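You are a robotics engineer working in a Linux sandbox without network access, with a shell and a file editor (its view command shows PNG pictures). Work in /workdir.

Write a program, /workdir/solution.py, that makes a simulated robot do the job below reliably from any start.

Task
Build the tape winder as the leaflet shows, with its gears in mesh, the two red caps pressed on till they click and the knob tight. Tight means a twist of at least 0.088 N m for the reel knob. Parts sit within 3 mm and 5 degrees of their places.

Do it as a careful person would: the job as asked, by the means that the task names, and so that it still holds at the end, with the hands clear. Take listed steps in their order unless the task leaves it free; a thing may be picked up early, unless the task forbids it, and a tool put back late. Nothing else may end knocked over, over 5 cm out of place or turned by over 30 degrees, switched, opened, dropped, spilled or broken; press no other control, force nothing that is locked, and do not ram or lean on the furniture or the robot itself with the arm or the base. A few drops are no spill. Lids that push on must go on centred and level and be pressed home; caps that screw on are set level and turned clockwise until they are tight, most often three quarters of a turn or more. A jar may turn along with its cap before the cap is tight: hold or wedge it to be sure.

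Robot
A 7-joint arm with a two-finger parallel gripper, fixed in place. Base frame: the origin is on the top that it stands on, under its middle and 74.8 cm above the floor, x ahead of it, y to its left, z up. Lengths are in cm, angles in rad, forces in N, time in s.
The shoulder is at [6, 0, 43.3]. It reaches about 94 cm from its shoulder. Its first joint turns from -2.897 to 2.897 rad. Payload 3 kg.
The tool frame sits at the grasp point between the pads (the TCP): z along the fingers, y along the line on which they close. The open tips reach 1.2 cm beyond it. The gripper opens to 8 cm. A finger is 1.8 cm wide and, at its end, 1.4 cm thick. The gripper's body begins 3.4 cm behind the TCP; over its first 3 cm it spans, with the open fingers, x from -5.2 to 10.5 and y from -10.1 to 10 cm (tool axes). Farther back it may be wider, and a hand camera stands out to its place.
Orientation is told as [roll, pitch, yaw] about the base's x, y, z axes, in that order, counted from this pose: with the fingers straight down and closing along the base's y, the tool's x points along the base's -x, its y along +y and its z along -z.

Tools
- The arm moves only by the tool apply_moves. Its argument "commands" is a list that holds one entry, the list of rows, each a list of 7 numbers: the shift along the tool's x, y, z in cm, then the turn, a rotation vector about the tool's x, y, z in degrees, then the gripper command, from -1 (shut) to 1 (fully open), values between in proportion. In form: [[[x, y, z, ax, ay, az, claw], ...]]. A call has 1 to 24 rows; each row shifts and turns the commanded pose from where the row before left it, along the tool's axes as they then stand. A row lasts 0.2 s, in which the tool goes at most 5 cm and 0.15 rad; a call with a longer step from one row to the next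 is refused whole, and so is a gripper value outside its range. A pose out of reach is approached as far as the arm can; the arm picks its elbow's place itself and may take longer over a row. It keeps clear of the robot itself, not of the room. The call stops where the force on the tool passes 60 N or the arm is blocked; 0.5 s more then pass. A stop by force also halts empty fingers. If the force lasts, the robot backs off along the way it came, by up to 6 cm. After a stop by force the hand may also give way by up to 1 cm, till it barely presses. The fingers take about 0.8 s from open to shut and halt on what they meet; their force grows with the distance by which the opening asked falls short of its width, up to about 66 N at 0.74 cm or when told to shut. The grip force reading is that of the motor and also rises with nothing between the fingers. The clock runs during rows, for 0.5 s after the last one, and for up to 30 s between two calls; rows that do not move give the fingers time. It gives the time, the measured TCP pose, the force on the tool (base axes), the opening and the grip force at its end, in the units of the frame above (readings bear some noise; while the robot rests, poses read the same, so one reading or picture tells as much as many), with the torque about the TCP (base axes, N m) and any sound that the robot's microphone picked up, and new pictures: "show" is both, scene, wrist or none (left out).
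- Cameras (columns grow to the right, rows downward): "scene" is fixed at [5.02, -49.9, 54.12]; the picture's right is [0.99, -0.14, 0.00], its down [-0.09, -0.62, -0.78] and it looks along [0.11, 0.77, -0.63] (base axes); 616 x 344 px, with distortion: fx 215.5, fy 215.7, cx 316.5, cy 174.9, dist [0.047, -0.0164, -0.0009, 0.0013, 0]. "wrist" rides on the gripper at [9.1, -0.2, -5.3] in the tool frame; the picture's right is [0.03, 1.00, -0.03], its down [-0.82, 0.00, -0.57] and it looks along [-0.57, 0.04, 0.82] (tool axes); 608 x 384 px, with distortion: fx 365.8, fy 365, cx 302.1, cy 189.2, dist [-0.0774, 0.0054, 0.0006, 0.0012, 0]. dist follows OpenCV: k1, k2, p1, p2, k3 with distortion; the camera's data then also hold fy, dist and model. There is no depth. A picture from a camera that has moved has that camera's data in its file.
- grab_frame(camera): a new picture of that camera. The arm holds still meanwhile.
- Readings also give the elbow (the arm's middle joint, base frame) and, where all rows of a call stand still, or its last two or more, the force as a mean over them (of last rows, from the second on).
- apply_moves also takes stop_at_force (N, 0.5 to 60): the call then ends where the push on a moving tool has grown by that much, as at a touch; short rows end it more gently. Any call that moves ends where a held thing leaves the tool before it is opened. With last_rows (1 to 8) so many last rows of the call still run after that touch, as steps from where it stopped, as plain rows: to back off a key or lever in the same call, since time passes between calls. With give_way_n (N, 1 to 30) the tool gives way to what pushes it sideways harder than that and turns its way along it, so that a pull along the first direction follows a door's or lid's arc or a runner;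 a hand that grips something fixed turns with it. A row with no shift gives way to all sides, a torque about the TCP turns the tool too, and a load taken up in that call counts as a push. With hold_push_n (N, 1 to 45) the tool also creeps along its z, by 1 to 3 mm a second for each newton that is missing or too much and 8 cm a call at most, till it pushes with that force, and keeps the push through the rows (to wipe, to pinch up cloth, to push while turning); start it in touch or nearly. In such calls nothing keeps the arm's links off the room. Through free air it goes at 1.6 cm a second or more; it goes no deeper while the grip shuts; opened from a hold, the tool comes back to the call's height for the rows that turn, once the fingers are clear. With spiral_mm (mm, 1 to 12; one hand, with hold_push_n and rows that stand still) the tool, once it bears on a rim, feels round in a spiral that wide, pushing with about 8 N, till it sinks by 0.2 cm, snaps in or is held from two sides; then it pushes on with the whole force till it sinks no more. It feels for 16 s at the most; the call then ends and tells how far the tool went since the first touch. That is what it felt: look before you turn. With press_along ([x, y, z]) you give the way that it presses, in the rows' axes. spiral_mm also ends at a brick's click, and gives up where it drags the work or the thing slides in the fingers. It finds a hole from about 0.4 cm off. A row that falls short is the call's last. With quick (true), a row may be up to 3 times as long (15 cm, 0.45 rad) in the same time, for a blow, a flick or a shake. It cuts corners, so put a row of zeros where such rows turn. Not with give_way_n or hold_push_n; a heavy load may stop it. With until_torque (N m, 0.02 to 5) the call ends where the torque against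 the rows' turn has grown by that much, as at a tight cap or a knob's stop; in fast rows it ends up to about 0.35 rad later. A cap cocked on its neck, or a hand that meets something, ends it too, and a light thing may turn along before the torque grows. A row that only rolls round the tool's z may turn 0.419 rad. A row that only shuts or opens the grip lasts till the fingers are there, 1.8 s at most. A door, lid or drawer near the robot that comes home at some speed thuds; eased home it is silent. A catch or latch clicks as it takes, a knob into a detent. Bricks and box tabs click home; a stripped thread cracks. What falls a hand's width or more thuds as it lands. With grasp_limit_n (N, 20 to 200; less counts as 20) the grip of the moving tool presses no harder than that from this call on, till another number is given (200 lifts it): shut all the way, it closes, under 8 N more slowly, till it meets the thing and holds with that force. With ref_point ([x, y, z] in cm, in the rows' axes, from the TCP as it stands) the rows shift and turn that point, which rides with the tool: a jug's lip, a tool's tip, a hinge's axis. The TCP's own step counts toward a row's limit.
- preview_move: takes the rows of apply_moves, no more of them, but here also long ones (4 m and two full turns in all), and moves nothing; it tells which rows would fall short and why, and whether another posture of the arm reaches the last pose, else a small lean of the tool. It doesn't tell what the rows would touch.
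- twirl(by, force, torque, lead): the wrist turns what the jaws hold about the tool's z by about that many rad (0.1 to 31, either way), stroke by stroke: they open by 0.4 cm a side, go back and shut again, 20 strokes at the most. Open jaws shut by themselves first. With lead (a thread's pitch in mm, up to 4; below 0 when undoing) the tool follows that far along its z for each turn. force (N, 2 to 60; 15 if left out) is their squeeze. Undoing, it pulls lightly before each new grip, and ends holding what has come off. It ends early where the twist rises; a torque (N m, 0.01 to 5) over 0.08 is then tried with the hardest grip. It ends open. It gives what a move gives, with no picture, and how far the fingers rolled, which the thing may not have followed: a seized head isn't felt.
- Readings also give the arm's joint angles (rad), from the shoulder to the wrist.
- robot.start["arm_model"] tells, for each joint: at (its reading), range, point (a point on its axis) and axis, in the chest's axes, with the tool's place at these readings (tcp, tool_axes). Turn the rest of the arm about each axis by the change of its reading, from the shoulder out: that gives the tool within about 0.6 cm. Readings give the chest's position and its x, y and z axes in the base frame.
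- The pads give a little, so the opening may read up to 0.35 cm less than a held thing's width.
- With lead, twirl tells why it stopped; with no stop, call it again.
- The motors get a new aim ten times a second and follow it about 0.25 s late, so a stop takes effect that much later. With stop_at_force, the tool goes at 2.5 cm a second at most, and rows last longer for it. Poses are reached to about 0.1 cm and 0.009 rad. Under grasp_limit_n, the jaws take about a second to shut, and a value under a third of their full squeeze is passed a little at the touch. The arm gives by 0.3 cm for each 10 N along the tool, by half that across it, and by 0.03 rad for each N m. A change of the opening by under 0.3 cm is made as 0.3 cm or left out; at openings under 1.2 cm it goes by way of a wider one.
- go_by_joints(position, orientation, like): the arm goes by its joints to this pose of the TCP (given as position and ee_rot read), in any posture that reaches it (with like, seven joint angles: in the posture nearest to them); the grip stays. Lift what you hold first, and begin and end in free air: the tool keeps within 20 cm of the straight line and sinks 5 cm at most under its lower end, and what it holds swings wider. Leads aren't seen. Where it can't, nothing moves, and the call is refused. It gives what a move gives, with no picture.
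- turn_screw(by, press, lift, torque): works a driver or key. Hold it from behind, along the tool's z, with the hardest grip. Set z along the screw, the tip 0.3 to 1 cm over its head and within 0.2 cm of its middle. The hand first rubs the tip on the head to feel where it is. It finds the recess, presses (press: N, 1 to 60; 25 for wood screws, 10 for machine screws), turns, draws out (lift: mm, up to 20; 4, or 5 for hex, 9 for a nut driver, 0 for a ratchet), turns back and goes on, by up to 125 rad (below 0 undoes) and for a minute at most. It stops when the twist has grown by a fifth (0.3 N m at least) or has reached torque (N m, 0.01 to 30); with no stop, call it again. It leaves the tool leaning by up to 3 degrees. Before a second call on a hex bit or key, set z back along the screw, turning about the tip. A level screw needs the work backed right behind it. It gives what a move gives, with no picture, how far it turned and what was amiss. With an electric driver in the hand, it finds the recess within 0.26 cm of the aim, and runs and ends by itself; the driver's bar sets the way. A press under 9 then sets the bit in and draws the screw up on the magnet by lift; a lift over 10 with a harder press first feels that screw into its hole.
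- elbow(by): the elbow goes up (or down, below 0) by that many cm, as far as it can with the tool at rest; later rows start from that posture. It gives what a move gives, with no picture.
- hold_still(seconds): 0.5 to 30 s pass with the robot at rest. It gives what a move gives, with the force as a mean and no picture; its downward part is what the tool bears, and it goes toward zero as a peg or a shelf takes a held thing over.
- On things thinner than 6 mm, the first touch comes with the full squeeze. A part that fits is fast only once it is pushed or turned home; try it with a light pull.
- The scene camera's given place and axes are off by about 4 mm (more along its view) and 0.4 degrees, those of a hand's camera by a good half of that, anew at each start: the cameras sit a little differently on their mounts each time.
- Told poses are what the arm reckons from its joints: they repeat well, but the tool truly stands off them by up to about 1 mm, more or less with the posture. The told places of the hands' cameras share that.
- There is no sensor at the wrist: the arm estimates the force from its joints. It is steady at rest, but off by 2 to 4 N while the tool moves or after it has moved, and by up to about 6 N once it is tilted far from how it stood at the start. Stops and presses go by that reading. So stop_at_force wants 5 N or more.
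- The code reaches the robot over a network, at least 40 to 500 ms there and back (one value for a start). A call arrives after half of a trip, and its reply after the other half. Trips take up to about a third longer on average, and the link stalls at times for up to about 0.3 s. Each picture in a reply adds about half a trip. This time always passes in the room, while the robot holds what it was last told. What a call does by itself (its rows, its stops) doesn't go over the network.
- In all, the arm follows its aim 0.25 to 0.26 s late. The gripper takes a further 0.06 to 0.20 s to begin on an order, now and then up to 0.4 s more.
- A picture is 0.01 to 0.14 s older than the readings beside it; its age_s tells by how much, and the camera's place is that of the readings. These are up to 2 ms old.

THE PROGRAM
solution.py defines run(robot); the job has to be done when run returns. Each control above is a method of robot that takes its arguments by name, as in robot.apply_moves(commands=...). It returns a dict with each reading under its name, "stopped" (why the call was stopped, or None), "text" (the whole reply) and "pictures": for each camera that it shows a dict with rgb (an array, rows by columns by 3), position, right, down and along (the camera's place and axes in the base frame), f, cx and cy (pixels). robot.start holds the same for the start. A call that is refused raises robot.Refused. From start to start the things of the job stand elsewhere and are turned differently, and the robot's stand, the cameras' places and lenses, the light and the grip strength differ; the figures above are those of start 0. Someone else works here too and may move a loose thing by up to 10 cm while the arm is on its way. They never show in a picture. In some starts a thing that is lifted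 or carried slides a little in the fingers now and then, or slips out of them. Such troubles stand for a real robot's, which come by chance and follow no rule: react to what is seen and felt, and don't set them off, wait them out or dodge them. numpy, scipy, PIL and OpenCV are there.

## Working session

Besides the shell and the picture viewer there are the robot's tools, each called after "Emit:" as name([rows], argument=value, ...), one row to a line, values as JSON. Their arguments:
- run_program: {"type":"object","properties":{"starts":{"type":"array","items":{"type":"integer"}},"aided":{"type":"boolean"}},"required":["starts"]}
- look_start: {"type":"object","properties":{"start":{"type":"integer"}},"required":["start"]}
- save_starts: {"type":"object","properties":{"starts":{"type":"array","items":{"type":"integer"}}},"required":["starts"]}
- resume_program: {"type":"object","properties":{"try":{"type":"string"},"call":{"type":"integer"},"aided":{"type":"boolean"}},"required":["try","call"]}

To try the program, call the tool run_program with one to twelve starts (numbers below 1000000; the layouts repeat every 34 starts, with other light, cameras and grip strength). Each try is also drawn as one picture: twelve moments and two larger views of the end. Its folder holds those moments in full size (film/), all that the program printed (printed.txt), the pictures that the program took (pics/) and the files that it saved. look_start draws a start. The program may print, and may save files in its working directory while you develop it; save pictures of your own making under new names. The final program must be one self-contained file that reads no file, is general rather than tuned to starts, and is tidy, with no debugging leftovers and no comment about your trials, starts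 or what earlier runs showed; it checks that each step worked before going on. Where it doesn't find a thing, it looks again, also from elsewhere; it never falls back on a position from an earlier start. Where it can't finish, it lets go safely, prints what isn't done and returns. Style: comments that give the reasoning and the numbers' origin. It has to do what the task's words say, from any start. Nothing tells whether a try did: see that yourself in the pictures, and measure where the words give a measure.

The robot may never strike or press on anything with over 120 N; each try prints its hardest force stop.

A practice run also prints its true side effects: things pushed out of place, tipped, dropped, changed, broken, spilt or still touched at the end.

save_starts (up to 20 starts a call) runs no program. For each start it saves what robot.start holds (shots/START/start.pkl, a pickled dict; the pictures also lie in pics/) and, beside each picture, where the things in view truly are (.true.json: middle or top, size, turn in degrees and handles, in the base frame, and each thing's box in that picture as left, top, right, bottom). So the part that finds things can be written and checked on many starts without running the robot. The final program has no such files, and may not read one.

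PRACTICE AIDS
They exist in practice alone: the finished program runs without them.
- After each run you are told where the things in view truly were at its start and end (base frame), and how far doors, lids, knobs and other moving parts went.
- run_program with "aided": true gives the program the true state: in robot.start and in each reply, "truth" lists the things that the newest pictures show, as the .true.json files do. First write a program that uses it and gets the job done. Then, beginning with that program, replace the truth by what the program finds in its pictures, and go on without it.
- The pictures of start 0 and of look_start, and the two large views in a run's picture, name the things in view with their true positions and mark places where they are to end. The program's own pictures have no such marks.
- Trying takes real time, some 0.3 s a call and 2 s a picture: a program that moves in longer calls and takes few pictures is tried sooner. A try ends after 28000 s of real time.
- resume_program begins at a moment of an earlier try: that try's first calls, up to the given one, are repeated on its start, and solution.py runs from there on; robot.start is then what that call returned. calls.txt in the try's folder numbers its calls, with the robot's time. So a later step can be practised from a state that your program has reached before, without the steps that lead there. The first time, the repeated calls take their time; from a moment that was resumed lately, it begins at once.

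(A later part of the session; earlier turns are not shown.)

```bash
cd /workdir && cat > dev/base0.py <<'E'
import numpy as np, cv2, pickle, time, os
from scipy.spatial.transform import Rotation as Rot
R0=np.diag([-1.,1,-1])
def ori(roll=0,pitch=0,yaw=0): return Rot.from_euler('xyz',[roll,pitch,yaw]).as_matrix()@R0
class Arm:
    def __init__(s,robot):
        s.r=robot; s.last=robot.start
        s.p=np.array(s.last['position'],float); s.R=ori(*s.last['ee_rot']); s.g=1.
        s.shots=[]
    def rows(s,p,R,g=None,step=4.5,astep=0.14):
        p=np.array(p,float); g=s.g if g is None else g
        rv=Rot.from_matrix(s.R.T@R).as_rotvec()
        n=max(1,int(np.ceil(max(np.linalg.norm(p-s.p)/step,np.linalg.norm(rv)/astep))))
        out=[];Rc=s.R
        for i in range(n):
            out.append([*(Rc.T@(p-s.p)/n),*np.degrees(rv/n),g]); Rc=Rc@Rot.from_rotvec(rv/n).as_matrix()
        s.p,s.R,s.g=p,R,g
        return [[float(v) for v in r] for r in out]
    def go(s,p,R=None,g=None,step=4.5,**kw):
        rows=s.rows(p,s.R if R is None else R,g,step)
        for i in range(0,len(rows),24):
            s.last=s.r.apply_moves(commands=[rows[i:i+24]],**kw)
            if s.last['stopped']:
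                print('STOP',s.last['stopped']); s.p=np.array(s.last['position']); s.R=ori(*s.last['ee_rot']); break
        return s.last
    def shot(s,tag):
        o=s.r.grab_frame(camera='wrist'); pic=dict(o['pictures']['wrist']); pic['tag']=tag; pic['truth']=o.get('truth')
        pic['tcp']=s.last['position'];pic['ee_rot']=s.last['ee_rot']
        s.shots.append(pic); print(tag,np.round(s.p,2),s.last['position'],s.last['ee_rot'],s.last['joint angles']); return o
E
cat dev/base0.py > solution.py; cat >> solution.py <<'E'
def run(robot):
    print(os.getcwd(),os.listdir('.'),[m for m in dir(robot) if not m.startswith('_')])
    a=Arm(robot)
    yaw=np.radians(14); u=np.array([np.cos(yaw),np.sin(yaw),0]); v=np.array([-np.sin(yaw),np.cos(yaw),0])
    L=np.array([50.7,44.2,0]); B=np.array([51.6,20.2,0])
    a.go([50,10,32],ori(0,0,yaw+np.pi/2))
    o=a.shot('over'); print(o['text'],o.keys())
    R=ori(0,-0.45,yaw+np.pi/2)
    a.go(L-v*32+[0,0,24],R); a.shot('leaf')
    for z,dv in((24,17),(17,19),(10.5,21.5)):
        for du in(-14,-5,5,14):
            a.go(L-v*dv+u*du+[0,0,z],R); a.shot(f'leaf{z}_{du}')
    a.go([50,15,25],ori(0,0,yaw+np.pi/2))
    a.go(B+[0,0,12]-v*2); a.shot('base')
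    a.go(B+[0,0,12]-v*6);a.go(B+[0,0,6]-v*7); a.shot('base2')
    a.go(B+[0,0,6]-v*7+u*4); a.shot('base3')
    a.go(B+[0,0,6]-v*7-u*4); a.shot('base4')
    a.go(B+[0,0,14]-v*7)
    for t in robot.start['truth']:
        c=np.array(t['centre'])
        a.go([c[0]-2,c[1],14],ori(0,0,0)); a.go([c[0]-2,c[1],t['foot_top_z'][1]+2.2]); a.shot(t['name']); a.go([c[0]-2,c[1],14])
    pickle.dump(a.shots,open('shots.pkl','wb'))
E
```

```text
(no output)
```

Emit:
run_program(starts=[0], aided=true)

```text
start 0: the program ran to its end; ended at 111 s after 79 calls; force stops 1, the hardest at 178 N; side effects: none; picture: runs/004_start0/film.png
truly, at the start (base frame, cm): large gear middle [52.7, 1.1, 1.7], turned 29.0 degrees; idler gear middle [41.0, -0.2, 0.5], turned 166.0 degrees; reel gear middle [66.7, 23.0, 2.0], turned 175.0 degrees; crank middle [35.4, 18.3, 1.8], turned 95.0 degrees; lower flange middle [69.5, 11.0, 0.9], turned 170.0 degrees; label tape coil middle [82.2, 20.6, 0.7], turned -39.0 degrees; upper flange middle [76.9, 32.1, 0.7], turned -170.0 degrees; guide roller middle [77.5, 11.8, 1.1], turned -137.0 degrees; spindle cap middle [48.9, 5.9, 0.6], turned -152.0 degrees; reel knob middle [53.7, 13.5, 0.7], turned 65.0 degrees
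truly, at the end (base frame, cm): large gear middle [52.7, 1.1, 1.7], turned 29.0 degrees; idler gear middle [41.0, -0.2, 0.5], turned 166.0 degrees; reel gear middle [66.7, 23.0, 2.0], turned 175.0 degrees; crank middle [35.4, 18.3, 1.8], turned 95.0 degrees; lower flange middle [69.5, 11.0, 0.9], turned 170.0 degrees; label tape coil middle [82.2, 20.6, 0.7], turned -39.0 degrees; guide roller middle [77.5, 11.8, 1.1], turned -137.0 degrees; spindle cap middle [48.9, 5.9, 0.6], turned -152.0 degrees; reel knob middle [59.9, 6.8, 0.7], turned 61.0 degrees; work board middle [52.8, 15.5, -0.4], turned 14.0 degrees; winder base middle [51.6, 20.2, 3.8], turned 14.0 degrees; leaflet middle [50.7, 44.2, 12.2], turned 14.0 degrees
, -1.913]
leaf17_14 [68.88 29.15 17.  ] [68.83, 29.24, 16.96] [0.002, -0.454, 1.82] [0.134, 0.806, 0.265, 1.63, 0.398, 0.731, -1.803]
leaf10.5_-14 [42.32 19.95 10.5 ] [42.33, 20.02, 10.44] [0.002, -0.45, 1.815] [-0.244, 0.553, 0.665, 2.553, 0.902, 0.15, -2.374]
leaf10.5_-5 [51.05 22.13 10.5 ] [51.0, 22.2, 10.44] [0.002, -0.45, 1.815] [-0.066, 0.613, 0.454, 2.307, 0.688, 0.309, -2.166]
leaf10.5_5 [60.75 24.55 10.5 ] [60.67, 24.6, 10.38] [0.007, -0.45, 1.815] [0.07, 0.75, 0.298, 1.962, 0.538, 0.497, -2.009]
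leaf10.5_14 [69.49 26.73 10.5 ] [69.35, 26.74, 10.48] [0.007, -0.45, 1.815] [0.131, 0.934, 0.232, 1.578, 0.426, 0.684, -1.883]
base [52.08 18.26 12.  ] [51.99, 18.26, 11.95] [-0.002, 0.002, 1.817] [0.382, 0.49, -0.003, 2.372, -0.002, 0.278, -1.435]
base2 [53.29 13.41  6.  ] [53.22, 13.47, 5.93] [-0.002, 0.002, 1.817] [0.288, 0.661, -0.007, 2.318, 0.017, 0.161, -1.552]
base3 [57.17 14.38  6.  ] [57.13, 14.39, 5.95] [0.0, 0.002, 1.817] [0.283, 0.712, -0.005, 2.182, 0.009, 0.25, -1.546]
base4 [49.41 12.44  6.  ] [49.44, 12.42, 5.91] [-0.002, 0.002, 1.815] [0.279, 0.621, -0.002, 2.442, -0.007, 0.077, -1.531]
large gear [50.7  1.1  5.5] [50.73, 1.08, 5.45] [0.0, -0.002, 0.003] [0.262, 0.648, -0.113, 2.407, 0.66, 0.112, -0.489]
idler gear [39.  -0.2  3.2] [38.92, -0.15, 3.11] [0.0, -0.002, 0.004] [-0.209, 0.716, 0.351, 2.651, 0.876, -0.298, -0.798]
reel gear [64.7 23.   6.1] [64.65, 23.07, 6.1] [0.002, -0.004, 0.004] [0.691, 0.913, -0.307, 1.782, 0.501, 0.522, 0.052]
crank [33.4 18.3  5.7] [33.31, 18.24, 5.66] [0.0, -0.003, 0.004] [0.445, 0.604, 0.319, 2.695, 0.934, -0.227, -0.215]
lower flange [67.5 11.   3.9] [67.49, 10.95, 3.82] [0.002, -0.003, 0.004] [0.508, 0.963, -0.314, 1.768, 0.562, 0.496, -0.183]
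label tape coil [80.2 20.6  3.6] [80.11, 20.57, 3.49] [0.0, -0.002, 0.003] [0.438, 1.417, -0.337, 0.826, 0.414, 0.946, 0.133]
upper flange [74.9 32.1  3.5] [74.8, 32.11, 3.5] [0.0, -0.002, 0.003] [0.62, 1.354, -0.321, 0.951, 0.407, 0.888, 0.281]
guide roller [75.5 11.8  4.3] [75.46, 11.8, 4.28] [0.002, -0.002, 0.004] [0.443, 1.136, -0.337, 1.384, 0.485, 0.7, -0.087]
spindle cap [46.9  5.9  3.4] [46.82, 5.91, 3.33] [0.0, -0.001, 0.003] [0.316, 0.691, -0.007, 2.443, 0.871, 0.005, -0.565]
STOP stopped in row 3: the force on the tool passed its limit at 178 N (the readings are from after the stop); the commanded pose is now the measured one
reel knob [51.57 13.53  4.06] [51.57, 13.53, 4.06] [0.007, -0.002, 0.006] [0.579, 0.726, -0.168, 2.29, 0.745, 0.173, -0.288]
```

```bash
cd /workdir && ls runs/004_start0 runs/004_start0/pics | head -40; head -c 2500 runs/004_start0/printed.txt; head -20 runs/004_start0/calls.txt
cat > dev/mont.py <<'E'
import sys,pickle,cv2,numpy as np
def mont(ims,cols,fn='/workdir/dev/m.png',sc=1):
    ims=[cv2.resize(i,None,fx=sc,fy=sc,interpolation=cv2.INTER_CUBIC) for i in ims]
    while len(ims)%cols: ims.append(np.zeros_like(ims[0]))
    cv2.imwrite(fn,np.vstack([np.hstack(ims[i:i+cols]) for i in range(0,len(ims),cols)])[:,:,::-1])
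E
cd dev; python3 -c "
from mont import *
S=pickle.load(open('../runs/004_start0/shots.pkl','rb'))
print([(i,s['tag']) for i,s in enumerate(S)])
mont([S[1]['rgb']],1,'m1.png',2)
mont([s['rgb'] for s in S[2:14]],3,'m2.png')
"
```

```text
runs/004_start0:
calls.txt
film
film.png
pics
printed.txt
shots.pkl
solution.py

runs/004_start0/pics:
000_scene.json
000_scene.png
000_wrist.json
000_wrist.png
002_wrist.json
002_wrist.png
005_wrist.json
005_wrist.png
007_wrist.json
007_wrist.png
009_wrist.json
009_wrist.png
012_wrist.json
012_wrist.png
014_wrist.json
014_wrist.png
017_wrist.json
017_wrist.png
019_wrist.json
019_wrist.png
021_wrist.json
021_wrist.png
024_wrist.json
024_wrist.png
027_wrist.json
027_wrist.png
029_wrist.json
029_wrist.png
031_wrist.json
031_wrist.png
/workdir/runs/004_start0 ['.link', 'solution.py', 'printed.txt', 'pics'] ['Refused', 'start']
over [50. 10. 32.] [49.9, 10.02, 31.92] [0.004, 0.004, 1.817] [-0.017, -0.122, 0.244, 2.525, 0.038, 0.737, -1.62]
taken dict_keys(['stopped', 'text', 'taken', 'truth', 'pictures'])
leaf [58.44 13.15 24.  ] [58.4, 13.27, 23.97] [0.004, -0.447, 1.819] [-0.087, 0.321, 0.243, 2.201, 0.55, 0.757, -2.101]
leaf24_-14 [41.23 24.32 24.  ] [41.11, 24.32, 23.94] [-0.005, -0.452, 1.818] [0.072, 0.019, 0.476, 2.644, 0.939, 0.531, -2.108]
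leaf24_-5 [49.96 26.5  24.  ] [49.97, 26.47, 23.94] [0.002, -0.452, 1.82] [0.063, 0.234, 0.408, 2.374, 0.693, 0.567, -1.958]
leaf24_5 [59.66 28.91 24.  ] [59.53, 28.96, 23.96] [0.004, -0.454, 1.821] [0.101, 0.457, 0.333, 2.035, 0.503, 0.668, -1.82]
leaf24_14 [68.4  31.09 24.  ] [68.38, 31.1, 23.96] [0.002, -0.454, 1.821] [0.145, 0.684, 0.279, 1.648, 0.382, 0.815, -1.723]
leaf17_-14 [41.71 22.38 17.  ] [41.72, 22.44, 16.93] [-0.002, -0.454, 1.82] [-0.127, 0.286, 0.634, 2.608, 0.972, 0.333, -2.272]
leaf17_-5 [50.45 24.55 17.  ] [50.38, 24.66, 16.95] [-0.002, -0.454, 1.82] [-0.037, 0.429, 0.478, 2.36, 0.688, 0.41, -2.059]
leaf17_5 [60.15 26.97 17.  ] [60.06, 27.06, 16.92] [0.002, -0.454, 1.818] [0.079, 0.604, 0.328, 2.016, 0.517, 0.562, -1.913]
leaf17_14 [68.88 29.15 17.  ] [68.83, 29.24, 16.96] [0.002, -0.454, 1.82] [0.134, 0.806, 0.265, 1.63, 0.398, 0.731, -1.803]
leaf10.5_-14 [42.32 19.95 10.5 ] [42.33, 20.02, 10.44] [0.002, -0.45, 1.815] [-0.244, 0.553, 0.665, 2.553, 0.902, 0.15, -2.374]
leaf10.5_-5 [51.05 22.13 10.5 ] [51.0, 22.2, 10.44] [0.002, -0.45, 1.815] [-0.066, 0.613, 0.454, 2.307, 0.688, 0.309, -2.166]
leaf10.5_5 [60.75 24.55 10.5 ] [60.67, 24.6, 10.38] [0.007, -0.45, 1.815] [0.07, 0.75, 0.298, 1.962, 0.538, 0.497, -2.009]
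leaf10.5_14 [69.49 26.73 10.5 ] [69.35, 26.74, 10.48] [0.007, -0.45, 1.815] [0.131, 0.934, 0.232, 1.578, 0.426, 0.684, -1.883]
base [52.08 18.26 12.  ] [51.99, 18.26, 11.95] [-0.002, 0.002, 1.817] [0.382, 0.49, -0.003, 2.372, -0.002, 0.278, -1.435]
base2 [53.29 13.41  6.  ] [53.22, 13.47, 5.93] [-0.002, 0.002, 1.817] [0.288, 0.661, -0.007, 2.318, 0.017, 0.161, -1.552]
base3 [57.17 14.38  6.  ] [57.13, 14.39, 5.95] [0.0, 0.002, 1.817] [0.283, 0.712, -0.005, 2.182, 0.009, 0.25, -1.546]
base4 [49.41 12.44  6.  ] [49.44, 12.42, 5.91] [-0.002, 0.002, 1.815] [0.279, 0.621, -0.002, 2.442, -0.007, 0.077, -1.531]
large gear [50.7  1.1  5.5] [50.73, 1.08, 5.45] [0.0, -0.002, 0.003] [0.262, 0.648, -0.113, 2.407, 0.66, 0.112, 1 3.4 s apply_moves
2 3.8 s grab_frame
3 5.8 s apply_moves
4 6.2 s grab_frame
5 8.3 s apply_moves
6 8.7 s grab_frame
7 10.2 s apply_moves
8 10.6 s grab_frame
9 12.3 s apply_moves
10 12.8 s grab_frame
11 14.2 s apply_moves
12 14.6 s grab_frame
13 17.9 s apply_moves
14 18.3 s grab_frame
15 20.6 s apply_moves
16 21.0 s grab_frame
17 22.7 s apply_moves
18 23.2 s grab_frame
19 24.9 s apply_moves
20 25.3 s grab_frame
[(0, 'over'), (1, 'leaf'), (2, 'leaf24_-14'), (3, 'leaf24_-5'), (4, 'leaf24_5'), (5, 'leaf24_14'), (6, 'leaf17_-14'), (7, 'leaf17_-5'), (8, 'leaf17_5'), (9, 'leaf17_14'), (10, 'leaf10.5_-14'), (11, 'leaf10.5_-5'), (12, 'leaf10.5_5'), (13, 'leaf10.5_14'), (14, 'base'), (15, 'base2'), (16, 'base3'), (17, 'base4'), (18, 'large gear'), (19, 'idler gear'), (20, 'reel gear'), (21, 'crank'), (22, 'lower flange'), (23, 'label tape coil'), (24, 'upper flange'), (25, 'guide roller'), (26, 'spindle cap'), (27, 'reel knob')]
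```

View /workdir/dev/m1.png

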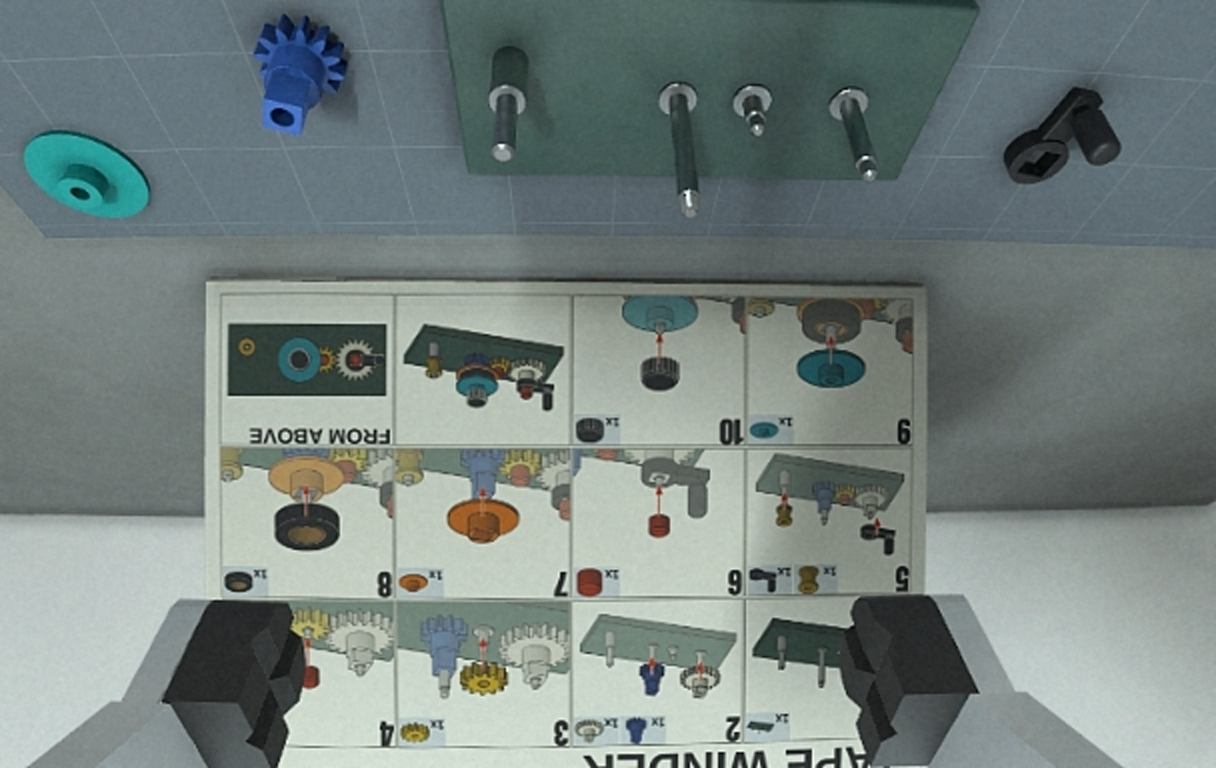

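View /workdir/dev/m2.png

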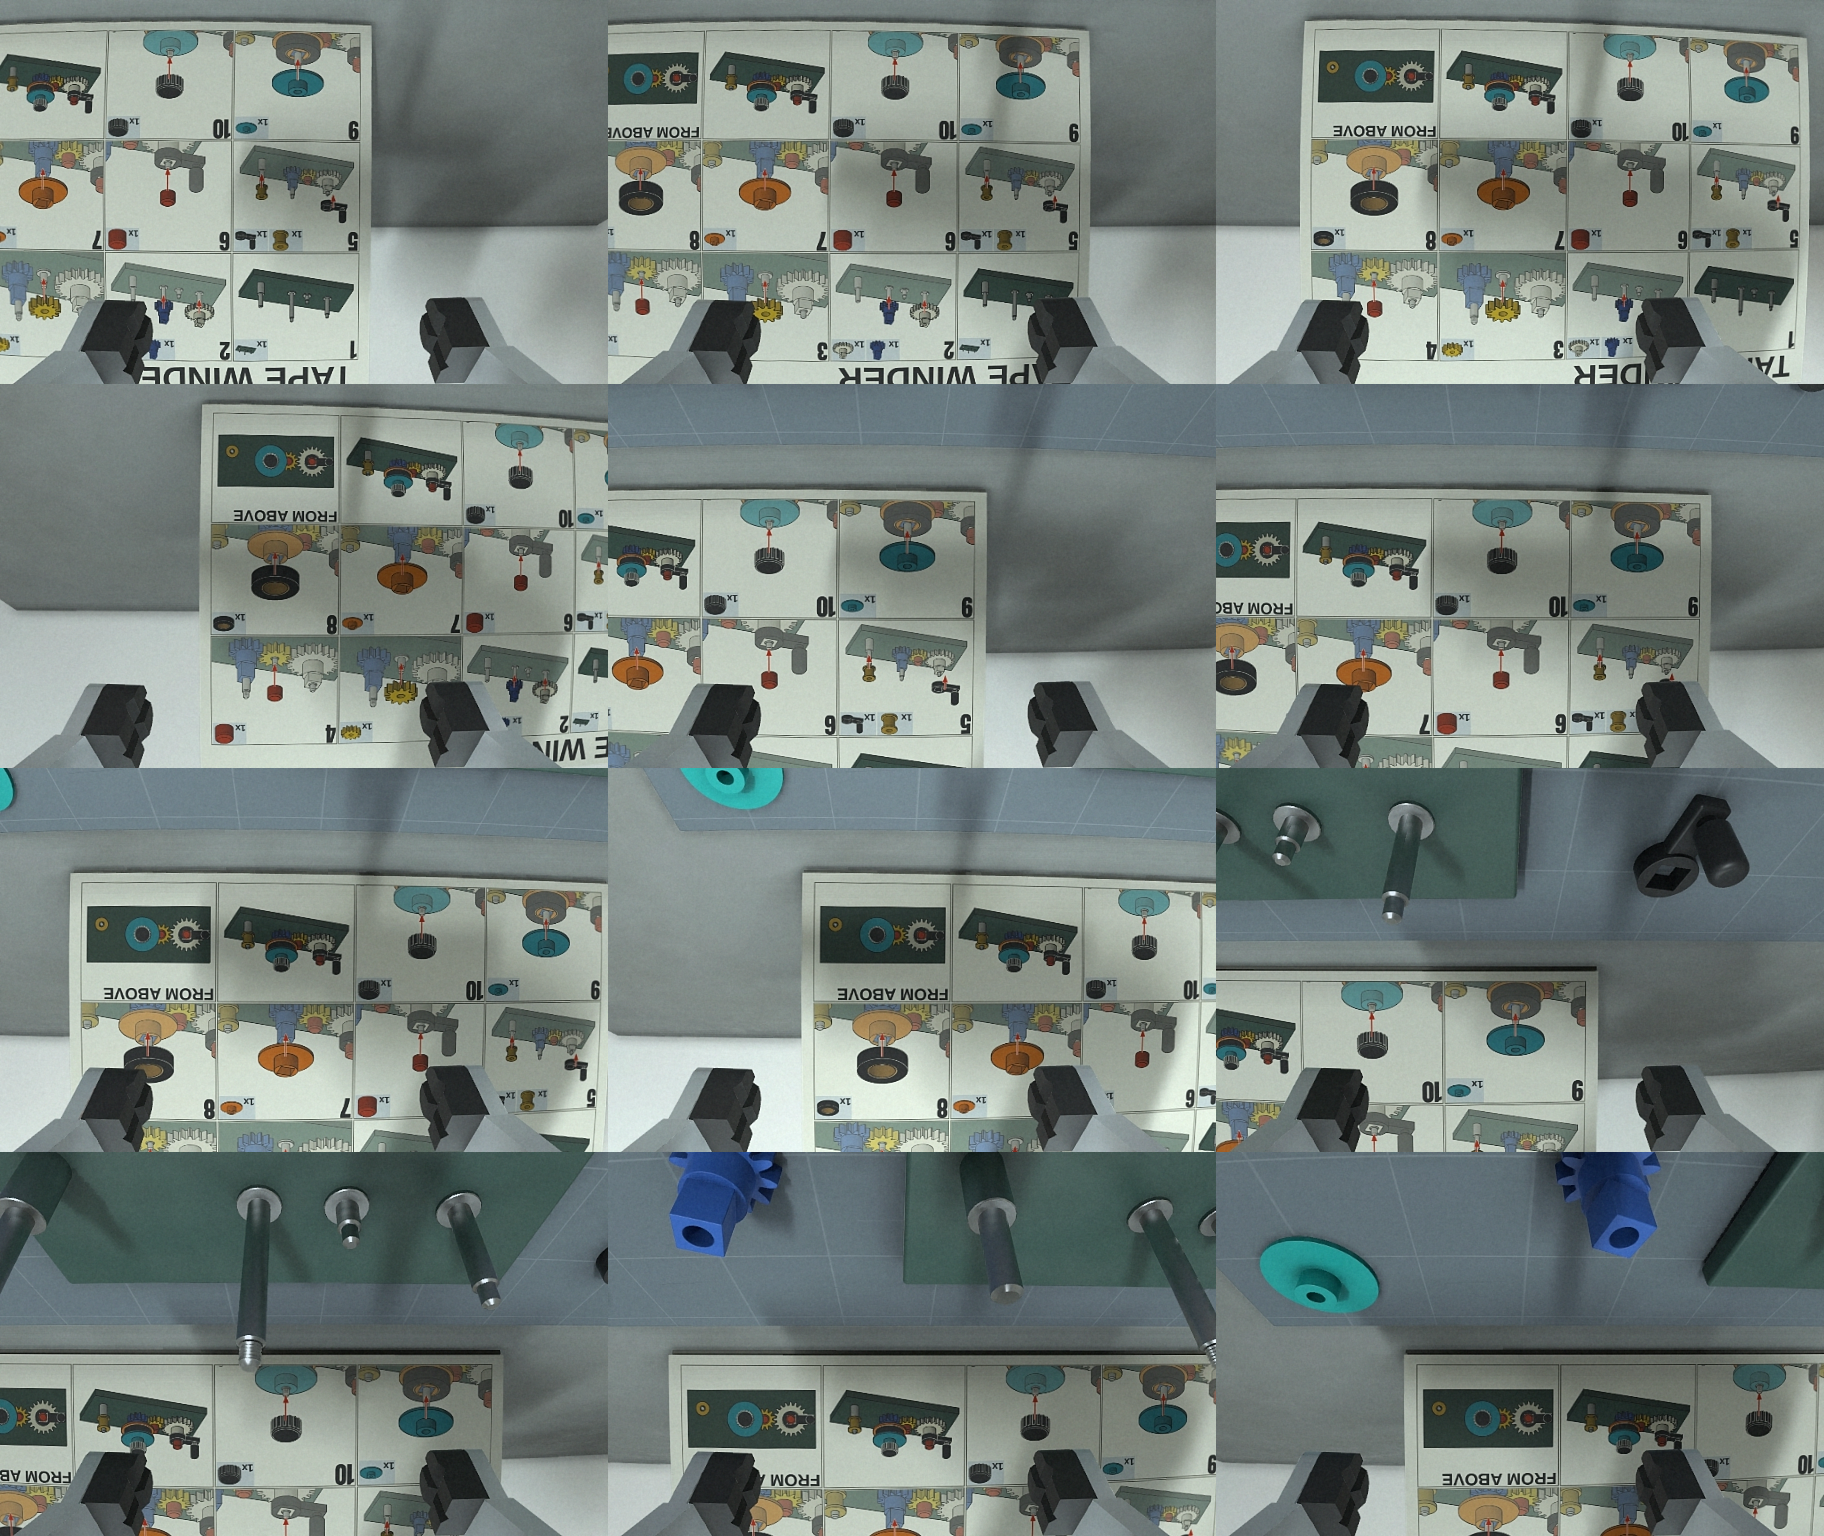

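View /workdir/runs/004_start0/film.png

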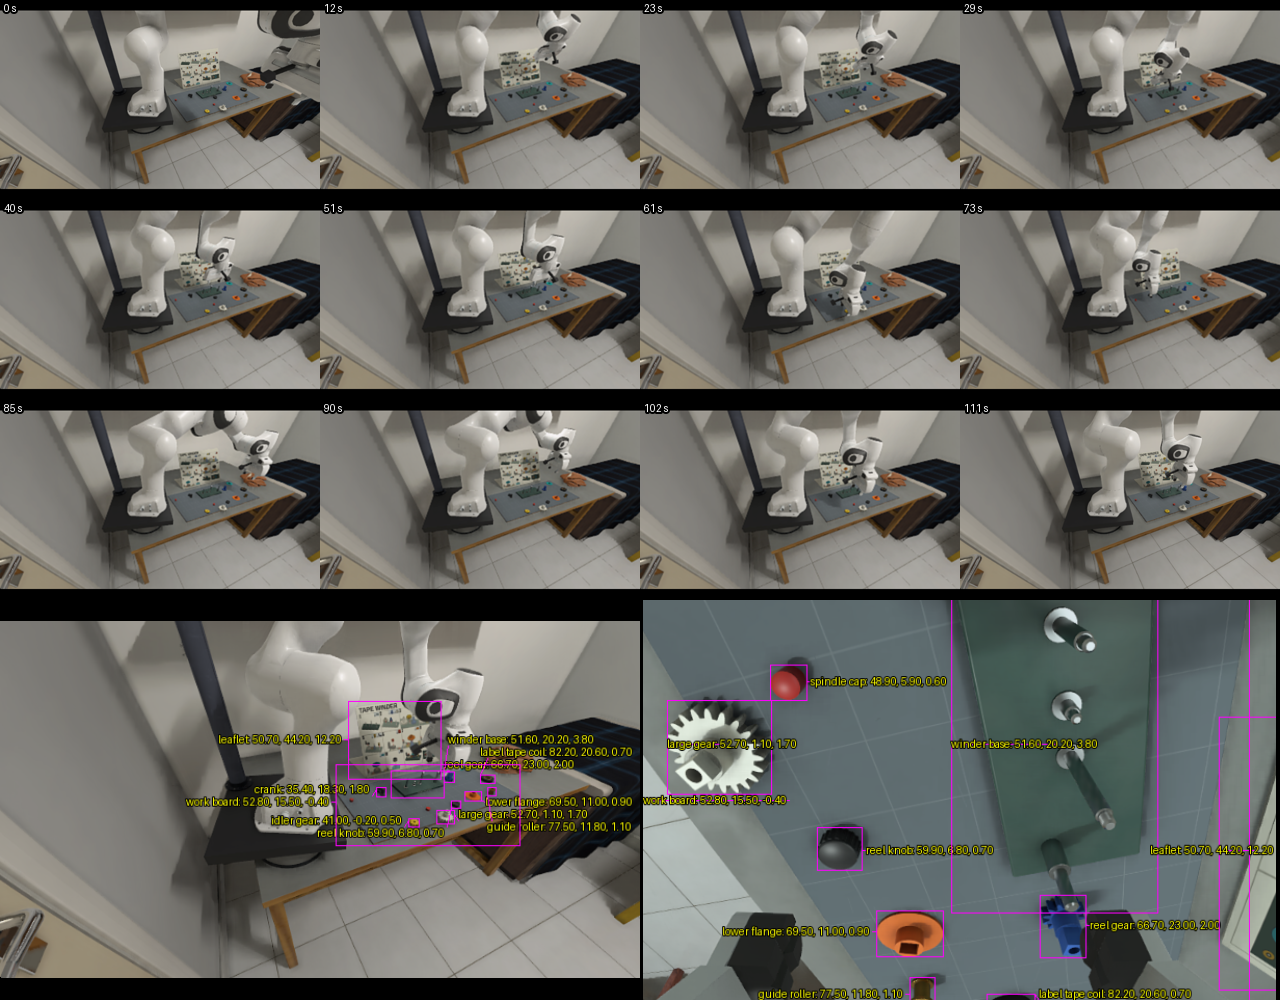

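```bash
cd /workdir/dev; python3 -c "
from mont import *
S=pickle.load(open('../runs/004_start0/shots.pkl','rb'))
mont([s['rgb'][::-1,::-1] for s in S[15:27]],3,'m2.png')
mont([S[4]['rgb'][::-1,::-1]],1,'m1.png',2.6)
"
```

```text
(no output)
```

View /workdir/dev/m2.png

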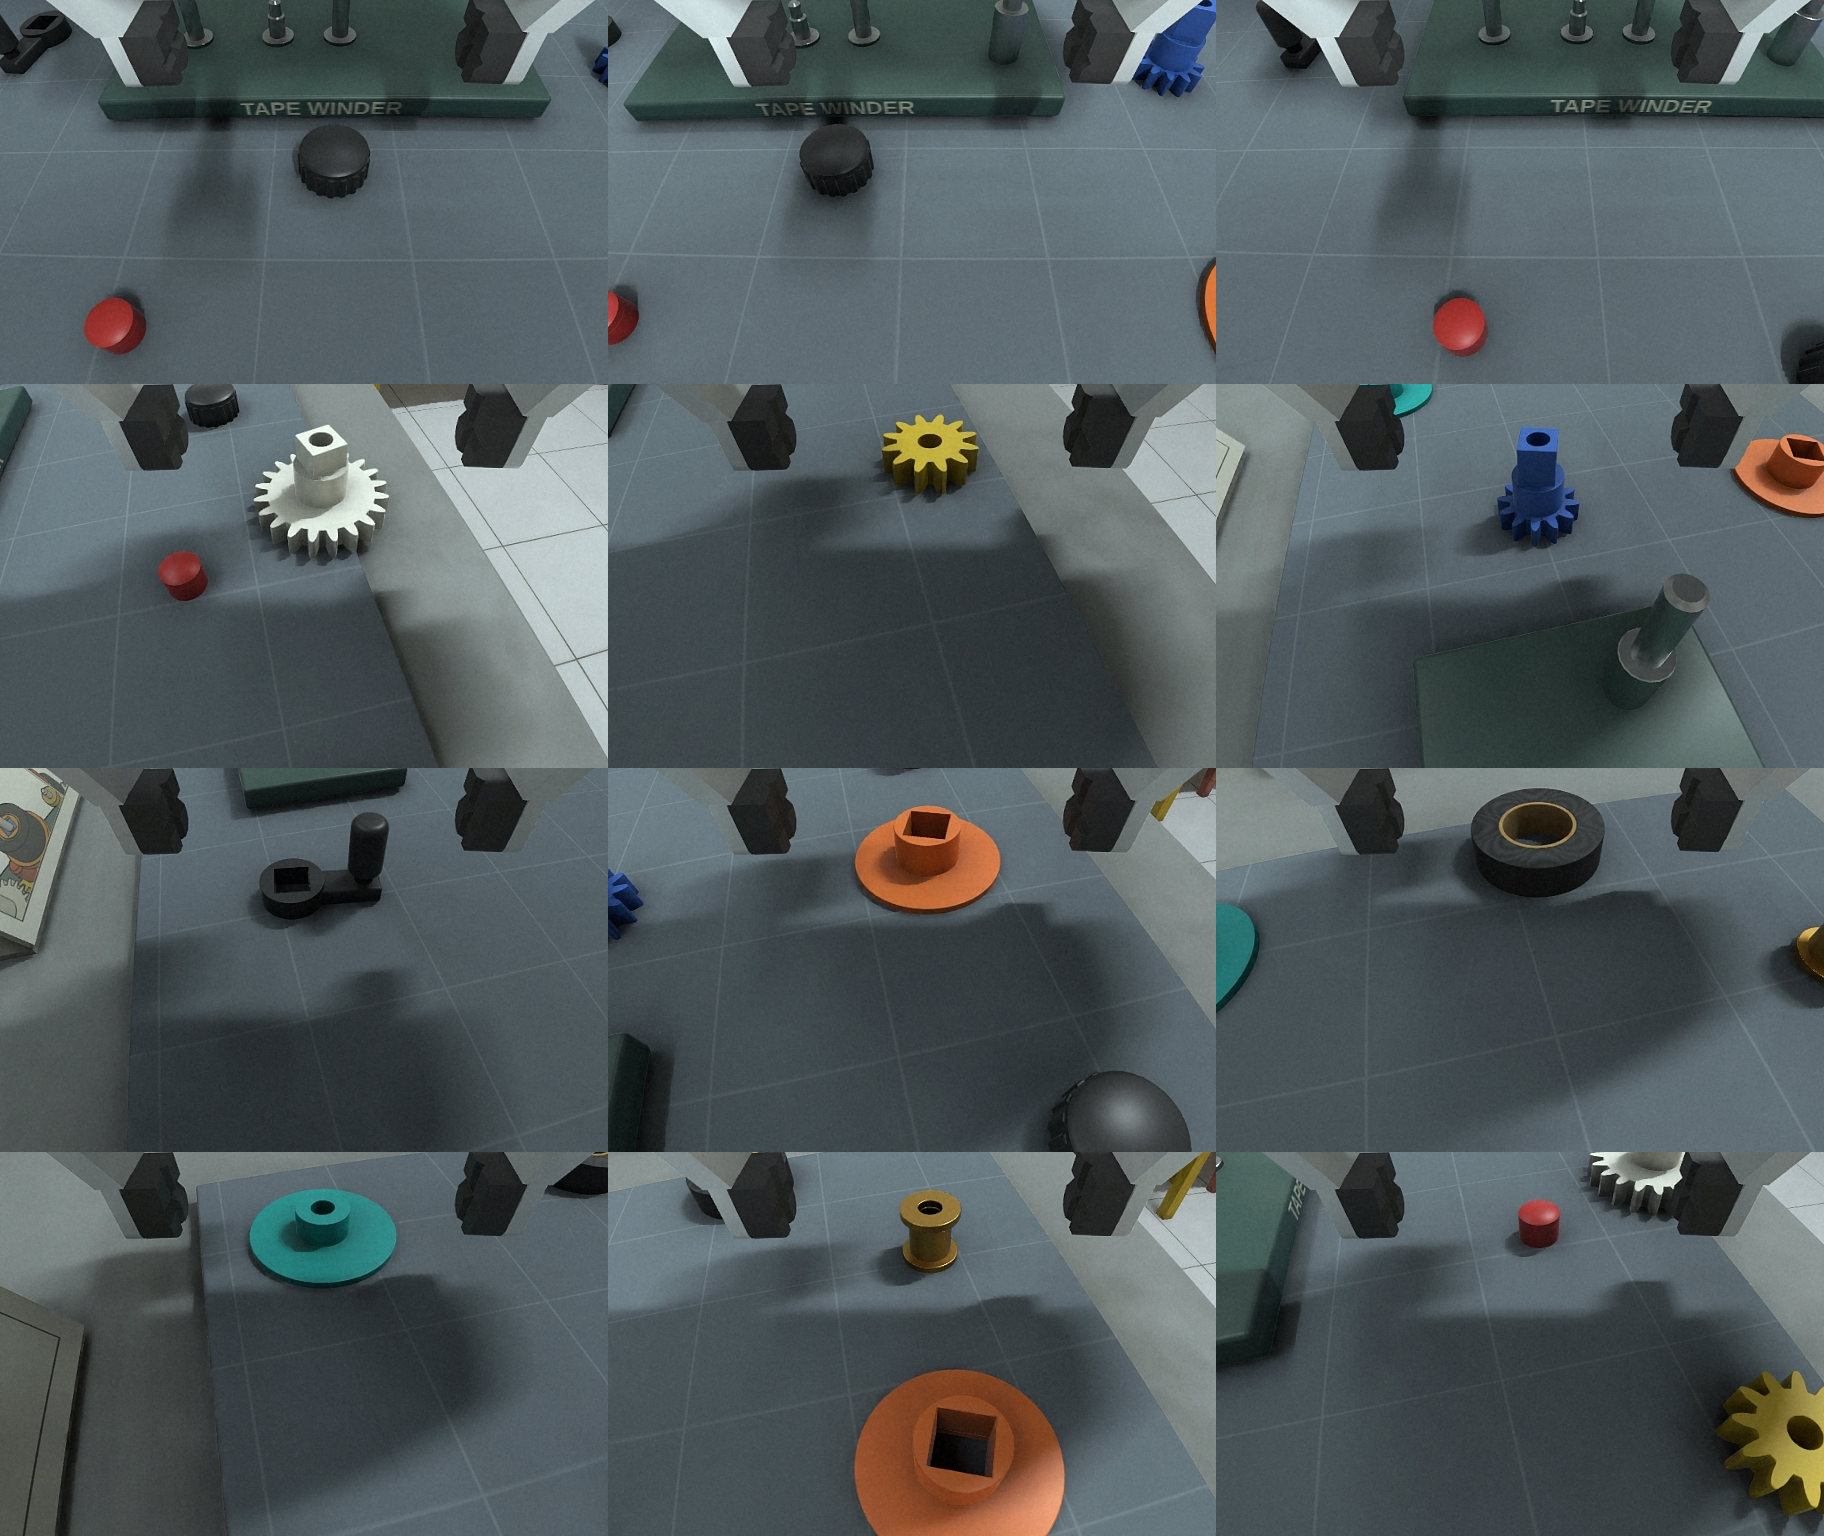

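View /workdir/dev/m1.png

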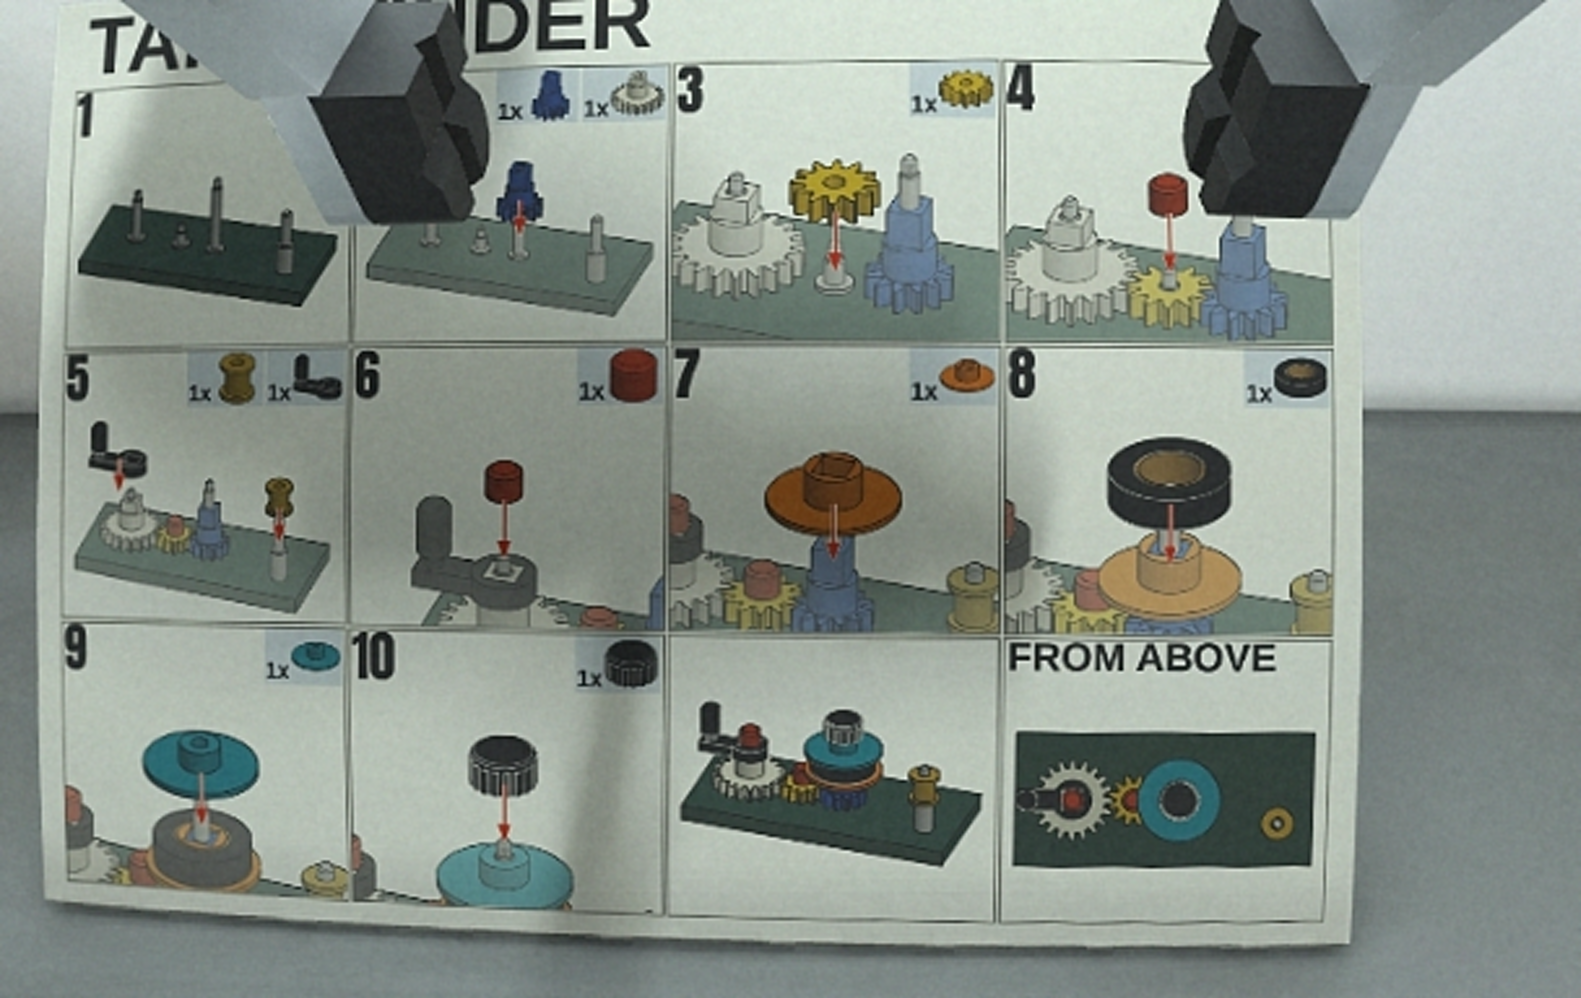

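```bash
cd /workdir && cat dev/base0.py > solution.py; cat >> solution.py <<'E'
CAM=np.array([9.1,-0.2,-5.3]); ALONG=np.array([-0.57,0.04,0.82])
def look(target,yaw,pitch,dist,zmin,off=0.):
    R=ori(0,pitch,yaw)
    d=Rot.from_rotvec([0,-off,0]).apply(ALONG)
    while True:
        p=np.array(target)-R@(CAM+d*dist)
        if p[2]>=zmin: return p,R
        dist+=0.25
def run(robot):
    t0=time.time()
    a=Arm(robot)
    yaw=np.radians(14); u=np.array([np.cos(yaw),np.sin(yaw),0]); v=np.array([-np.sin(yaw),np.cos(yaw),0])
    B=np.array([51.6,20.2,0])
    a.go([50,10,30],ori(0,0,yaw))
    for dy in(0,-0.8,-1.55,0.8,1.57,2.3,3.0,1.5):
        a.go(B+[0,0,16],ori(0,0,yaw+dy)); a.shot('cal')
    for dy,pt in((1.57,0.5),(1.57,-0.3),(0.7,-0.3),(0,-0.3),(0,0.5),(-0.7,0.3)):
        a.go(*look(B+[0,0,3],yaw+dy,pt,18,11)); a.shot('caltilt')
    for du,z in((-6,3.5),(-2,2),(1,5),(7.5,4)):
        for dy,pt in((1.57,-0.25),(0.9,0.)):
            a.go(*look(B+u*du+[0,0,z],yaw+dy,pt,11,10)); a.shot('pin')
    a.go([52,8,14],ori(0,0,yaw))
    for g in(1,0.5,0,-0.5,-1):
        a.go(a.p,g=g); a.shot('finger%.2f'%a.last['gripper_width'])
    a.go(a.p,g=1)
    for t in robot.start['truth']:
        c=np.array(t['centre'])
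        for dy,pt in((-0.9,0.1),(0.2,0.55),(1.2,-0.15)):
            a.go([*a.p[:2],16],step=3)
            p,R=look(c,dy,pt,12,10 if np.linalg.norm(c-B)<19 else 6.5)
            if np.hypot(p[0]-6,p[1])>66 and pt>0.3: p,R=look(c,dy,0,12,6.5,-0.25)
            a.go([*p[:2],16],R); a.go(p,R,step=2); o=a.shot(t['name'])
            for q in o['truth']:
                if q['name']==t['name']=='reel knob': c=np.array(q['centre'])
    a.go([*a.p[:2],16]); a.go([55,9,16],ori(0,0,yaw))
    goal=np.array([55,9,10.]); a.go(goal)
    for i in range(5):
        e=goal-a.last['position']; print('err',np.round(e,3),a.last['ee_rot'],a.last['wrist_force'],a.last['wrist_torque'])
        a.go(a.p+e)
    print(a.last['text'])
    pickle.dump(a.shots,open('shots.pkl','wb')); print('real',time.time()-t0)
E
```

```text
(no output)
```

Emit:
run_program(starts=[0], aided=true)

```text
start 0: the program ran to its end; ended at 307 s after 185 calls; force stops 0; side effects: none; picture: runs/005_start0/film.png
truly, at the start (base frame, cm): large gear middle [52.7, 1.1, 1.7], turned 29.0 degrees; idler gear middle [41.0, -0.2, 0.5], turned 166.0 degrees; reel gear middle [66.7, 23.0, 2.0], turned 175.0 degrees; crank middle [35.4, 18.3, 1.8], turned 95.0 degrees; lower flange middle [69.5, 11.0, 0.9], turned 170.0 degrees; label tape coil middle [82.2, 20.6, 0.7], turned -39.0 degrees; upper flange middle [76.9, 32.1, 0.7], turned -170.0 degrees; guide roller middle [77.5, 11.8, 1.1], turned -137.0 degrees; spindle cap middle [48.9, 5.9, 0.6], turned -152.0 degrees; reel knob middle [53.7, 13.5, 0.7], turned 65.0 degrees
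truly, at the end (base frame, cm): large gear middle [52.7, 1.1, 1.7], turned 29.0 degrees; idler gear middle [41.0, -0.2, 0.5], turned 166.0 degrees; reel gear middle [66.7, 23.0, 2.0], turned 175.0 degrees; crank middle [35.4, 18.3, 1.8], turned 95.0 degrees; lower flange middle [69.5, 11.0, 0.9], turned 170.0 degrees; label tape coil middle [82.2, 20.6, 0.7], turned -39.0 degrees; guide roller middle [77.5, 11.8, 1.1], turned -137.0 degrees; spindle cap middle [48.9, 5.9, 0.6], turned -152.0 degrees; reel knob middle [53.7, 13.5, 0.7], turned 65.0 degrees; work board middle [52.8, 15.5, -0.4], turned 14.0 degrees; winder base middle [51.6, 20.2, 3.8], turned 14.0 degrees; leaflet middle [50.7, 44.2, 12.2], turned 14.0 degrees
2] [82.63, 27.81, 21.22] [0.075, 0.072, -0.812] [0.332, 1.328, -0.016, 0.49, 0.115, 1.286, 1.112]
upper flange [81.76 32.8   6.63] [82.31, 28.67, 21.43] [0.075, 0.037, -0.628] [0.318, 1.29, 0.08, 0.555, -0.005, 1.255, 0.969]
upper flange [77.41 32.47  6.62] [79.16, 31.7, 21.57] [0.07, -0.194, 0.358] [0.257, 0.97, 0.211, 1.206, -0.147, 0.785, 0.089]
guide roller [78.46 10.04  6.7 ] [63.32, 15.76, 20.09] [-0.002, 0.185, -1.731] [0.291, 0.466, -0.04, 2.094, 0.374, 0.538, 1.67]
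guide roller [82.36 12.5   7.03] [67.74, 14.54, 20.36] [0.07, 0.039, -0.632] [0.169, 0.559, 0.054, 1.911, 0.079, 0.646, 0.785]
guide roller [78.11 12.49  6.65] [64.88, 17.63, 20.25] [0.075, -0.19, 0.356] [0.077, 0.494, 0.201, 2.108, -0.002, 0.367, -0.117]
STOP stopped in row 7: the arm was blocked; the commanded pose is now the measured one
spindle cap [48.36  5.74 10.13] [48.35, 5.68, 10.11] [-0.002, 0.101, -0.901] [1.274, 0.867, -0.97, 2.41, 1.401, 0.794, 0.068]
spindle cap [52.84  6.14 10.02] [52.81, 6.1, 10.03] [0.0, 0.553, 0.201] [0.986, 0.981, -0.862, 1.965, 0.723, 1.223, -0.543]
spindle cap [48.35  3.   10.14] [48.3, 2.99, 10.13] [0.0, -0.154, 1.201] [0.754, 0.557, -0.531, 2.466, 1.379, 0.398, -2.238]
reel knob [53.25 13.25 10.01] [53.27, 13.18, 10.03] [-0.004, 0.1, -0.897] [1.192, 0.829, -0.834, 2.232, 1.223, 0.728, 0.319]
reel knob [57.64 13.74 10.12] [57.67, 13.75, 10.14] [0.005, 0.55, 0.199] [0.874, 0.99, -0.712, 1.714, 0.634, 1.3, -0.34]
reel knob [53.2  10.76 10.06] [53.22, 10.7, 10.06] [0.0, -0.153, 1.197] [0.677, 0.585, -0.347, 2.328, 1.126, 0.332, -1.89]
err [ 0.    0.04 -0.01] [0.002, 0.0, 0.245] [-1.2, -0.2, -0.3] [-0.08, -0.03, 0.04]
err [ 0.    0.04 -0.04] [0.002, 0.0, 0.245] [-1.2, -0.3, -0.3] [-0.08, -0.03, 0.04]
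err [-0.03 -0.06 -0.04] [0.002, 0.0, 0.245] [-1.3, -0.5, -1.0] [-0.06, -0.07, 0.04]
err [0.   0.06 0.07] [0.002, 0.0, 0.245] [-0.9, 0.7, -0.3] [-0.17, -0.01, -0.06]
err [ 0.05 -0.07  0.04] [0.002, 0.0, 0.245] [-2.8, 1.2, -0.7] [-0.19, -0.18, -0.14]
time_s: 306.7
position: [55.03, 8.9, 10.02]
ee_rot: [0.002, 0.0, 0.245]
wrist_force: [-2.1, 0.4, -0.5]
wrist_torque: [-0.03, -0.1, -0.12]
gripper_width: 7.95
gripper_force: 0.0
joint angles: [0.934, 0.714, -0.63, 2.258, 1.002, 0.478, -0.761]
elbow: [25.2, 17.79, 62.79]
joints allow a turn about the tool's z of: [2.967, -4.363]
chest position: [-0.01, -0.0, 43.3]
chest axes: [[1.0, 0.0, 0.0], [0.0, 1.0, 0.0], [0.0, 0.0, 1.0]]
hardest press of base, trunk or arm so far: 46 N
stops so far: 1
real 183.9271423816681
```

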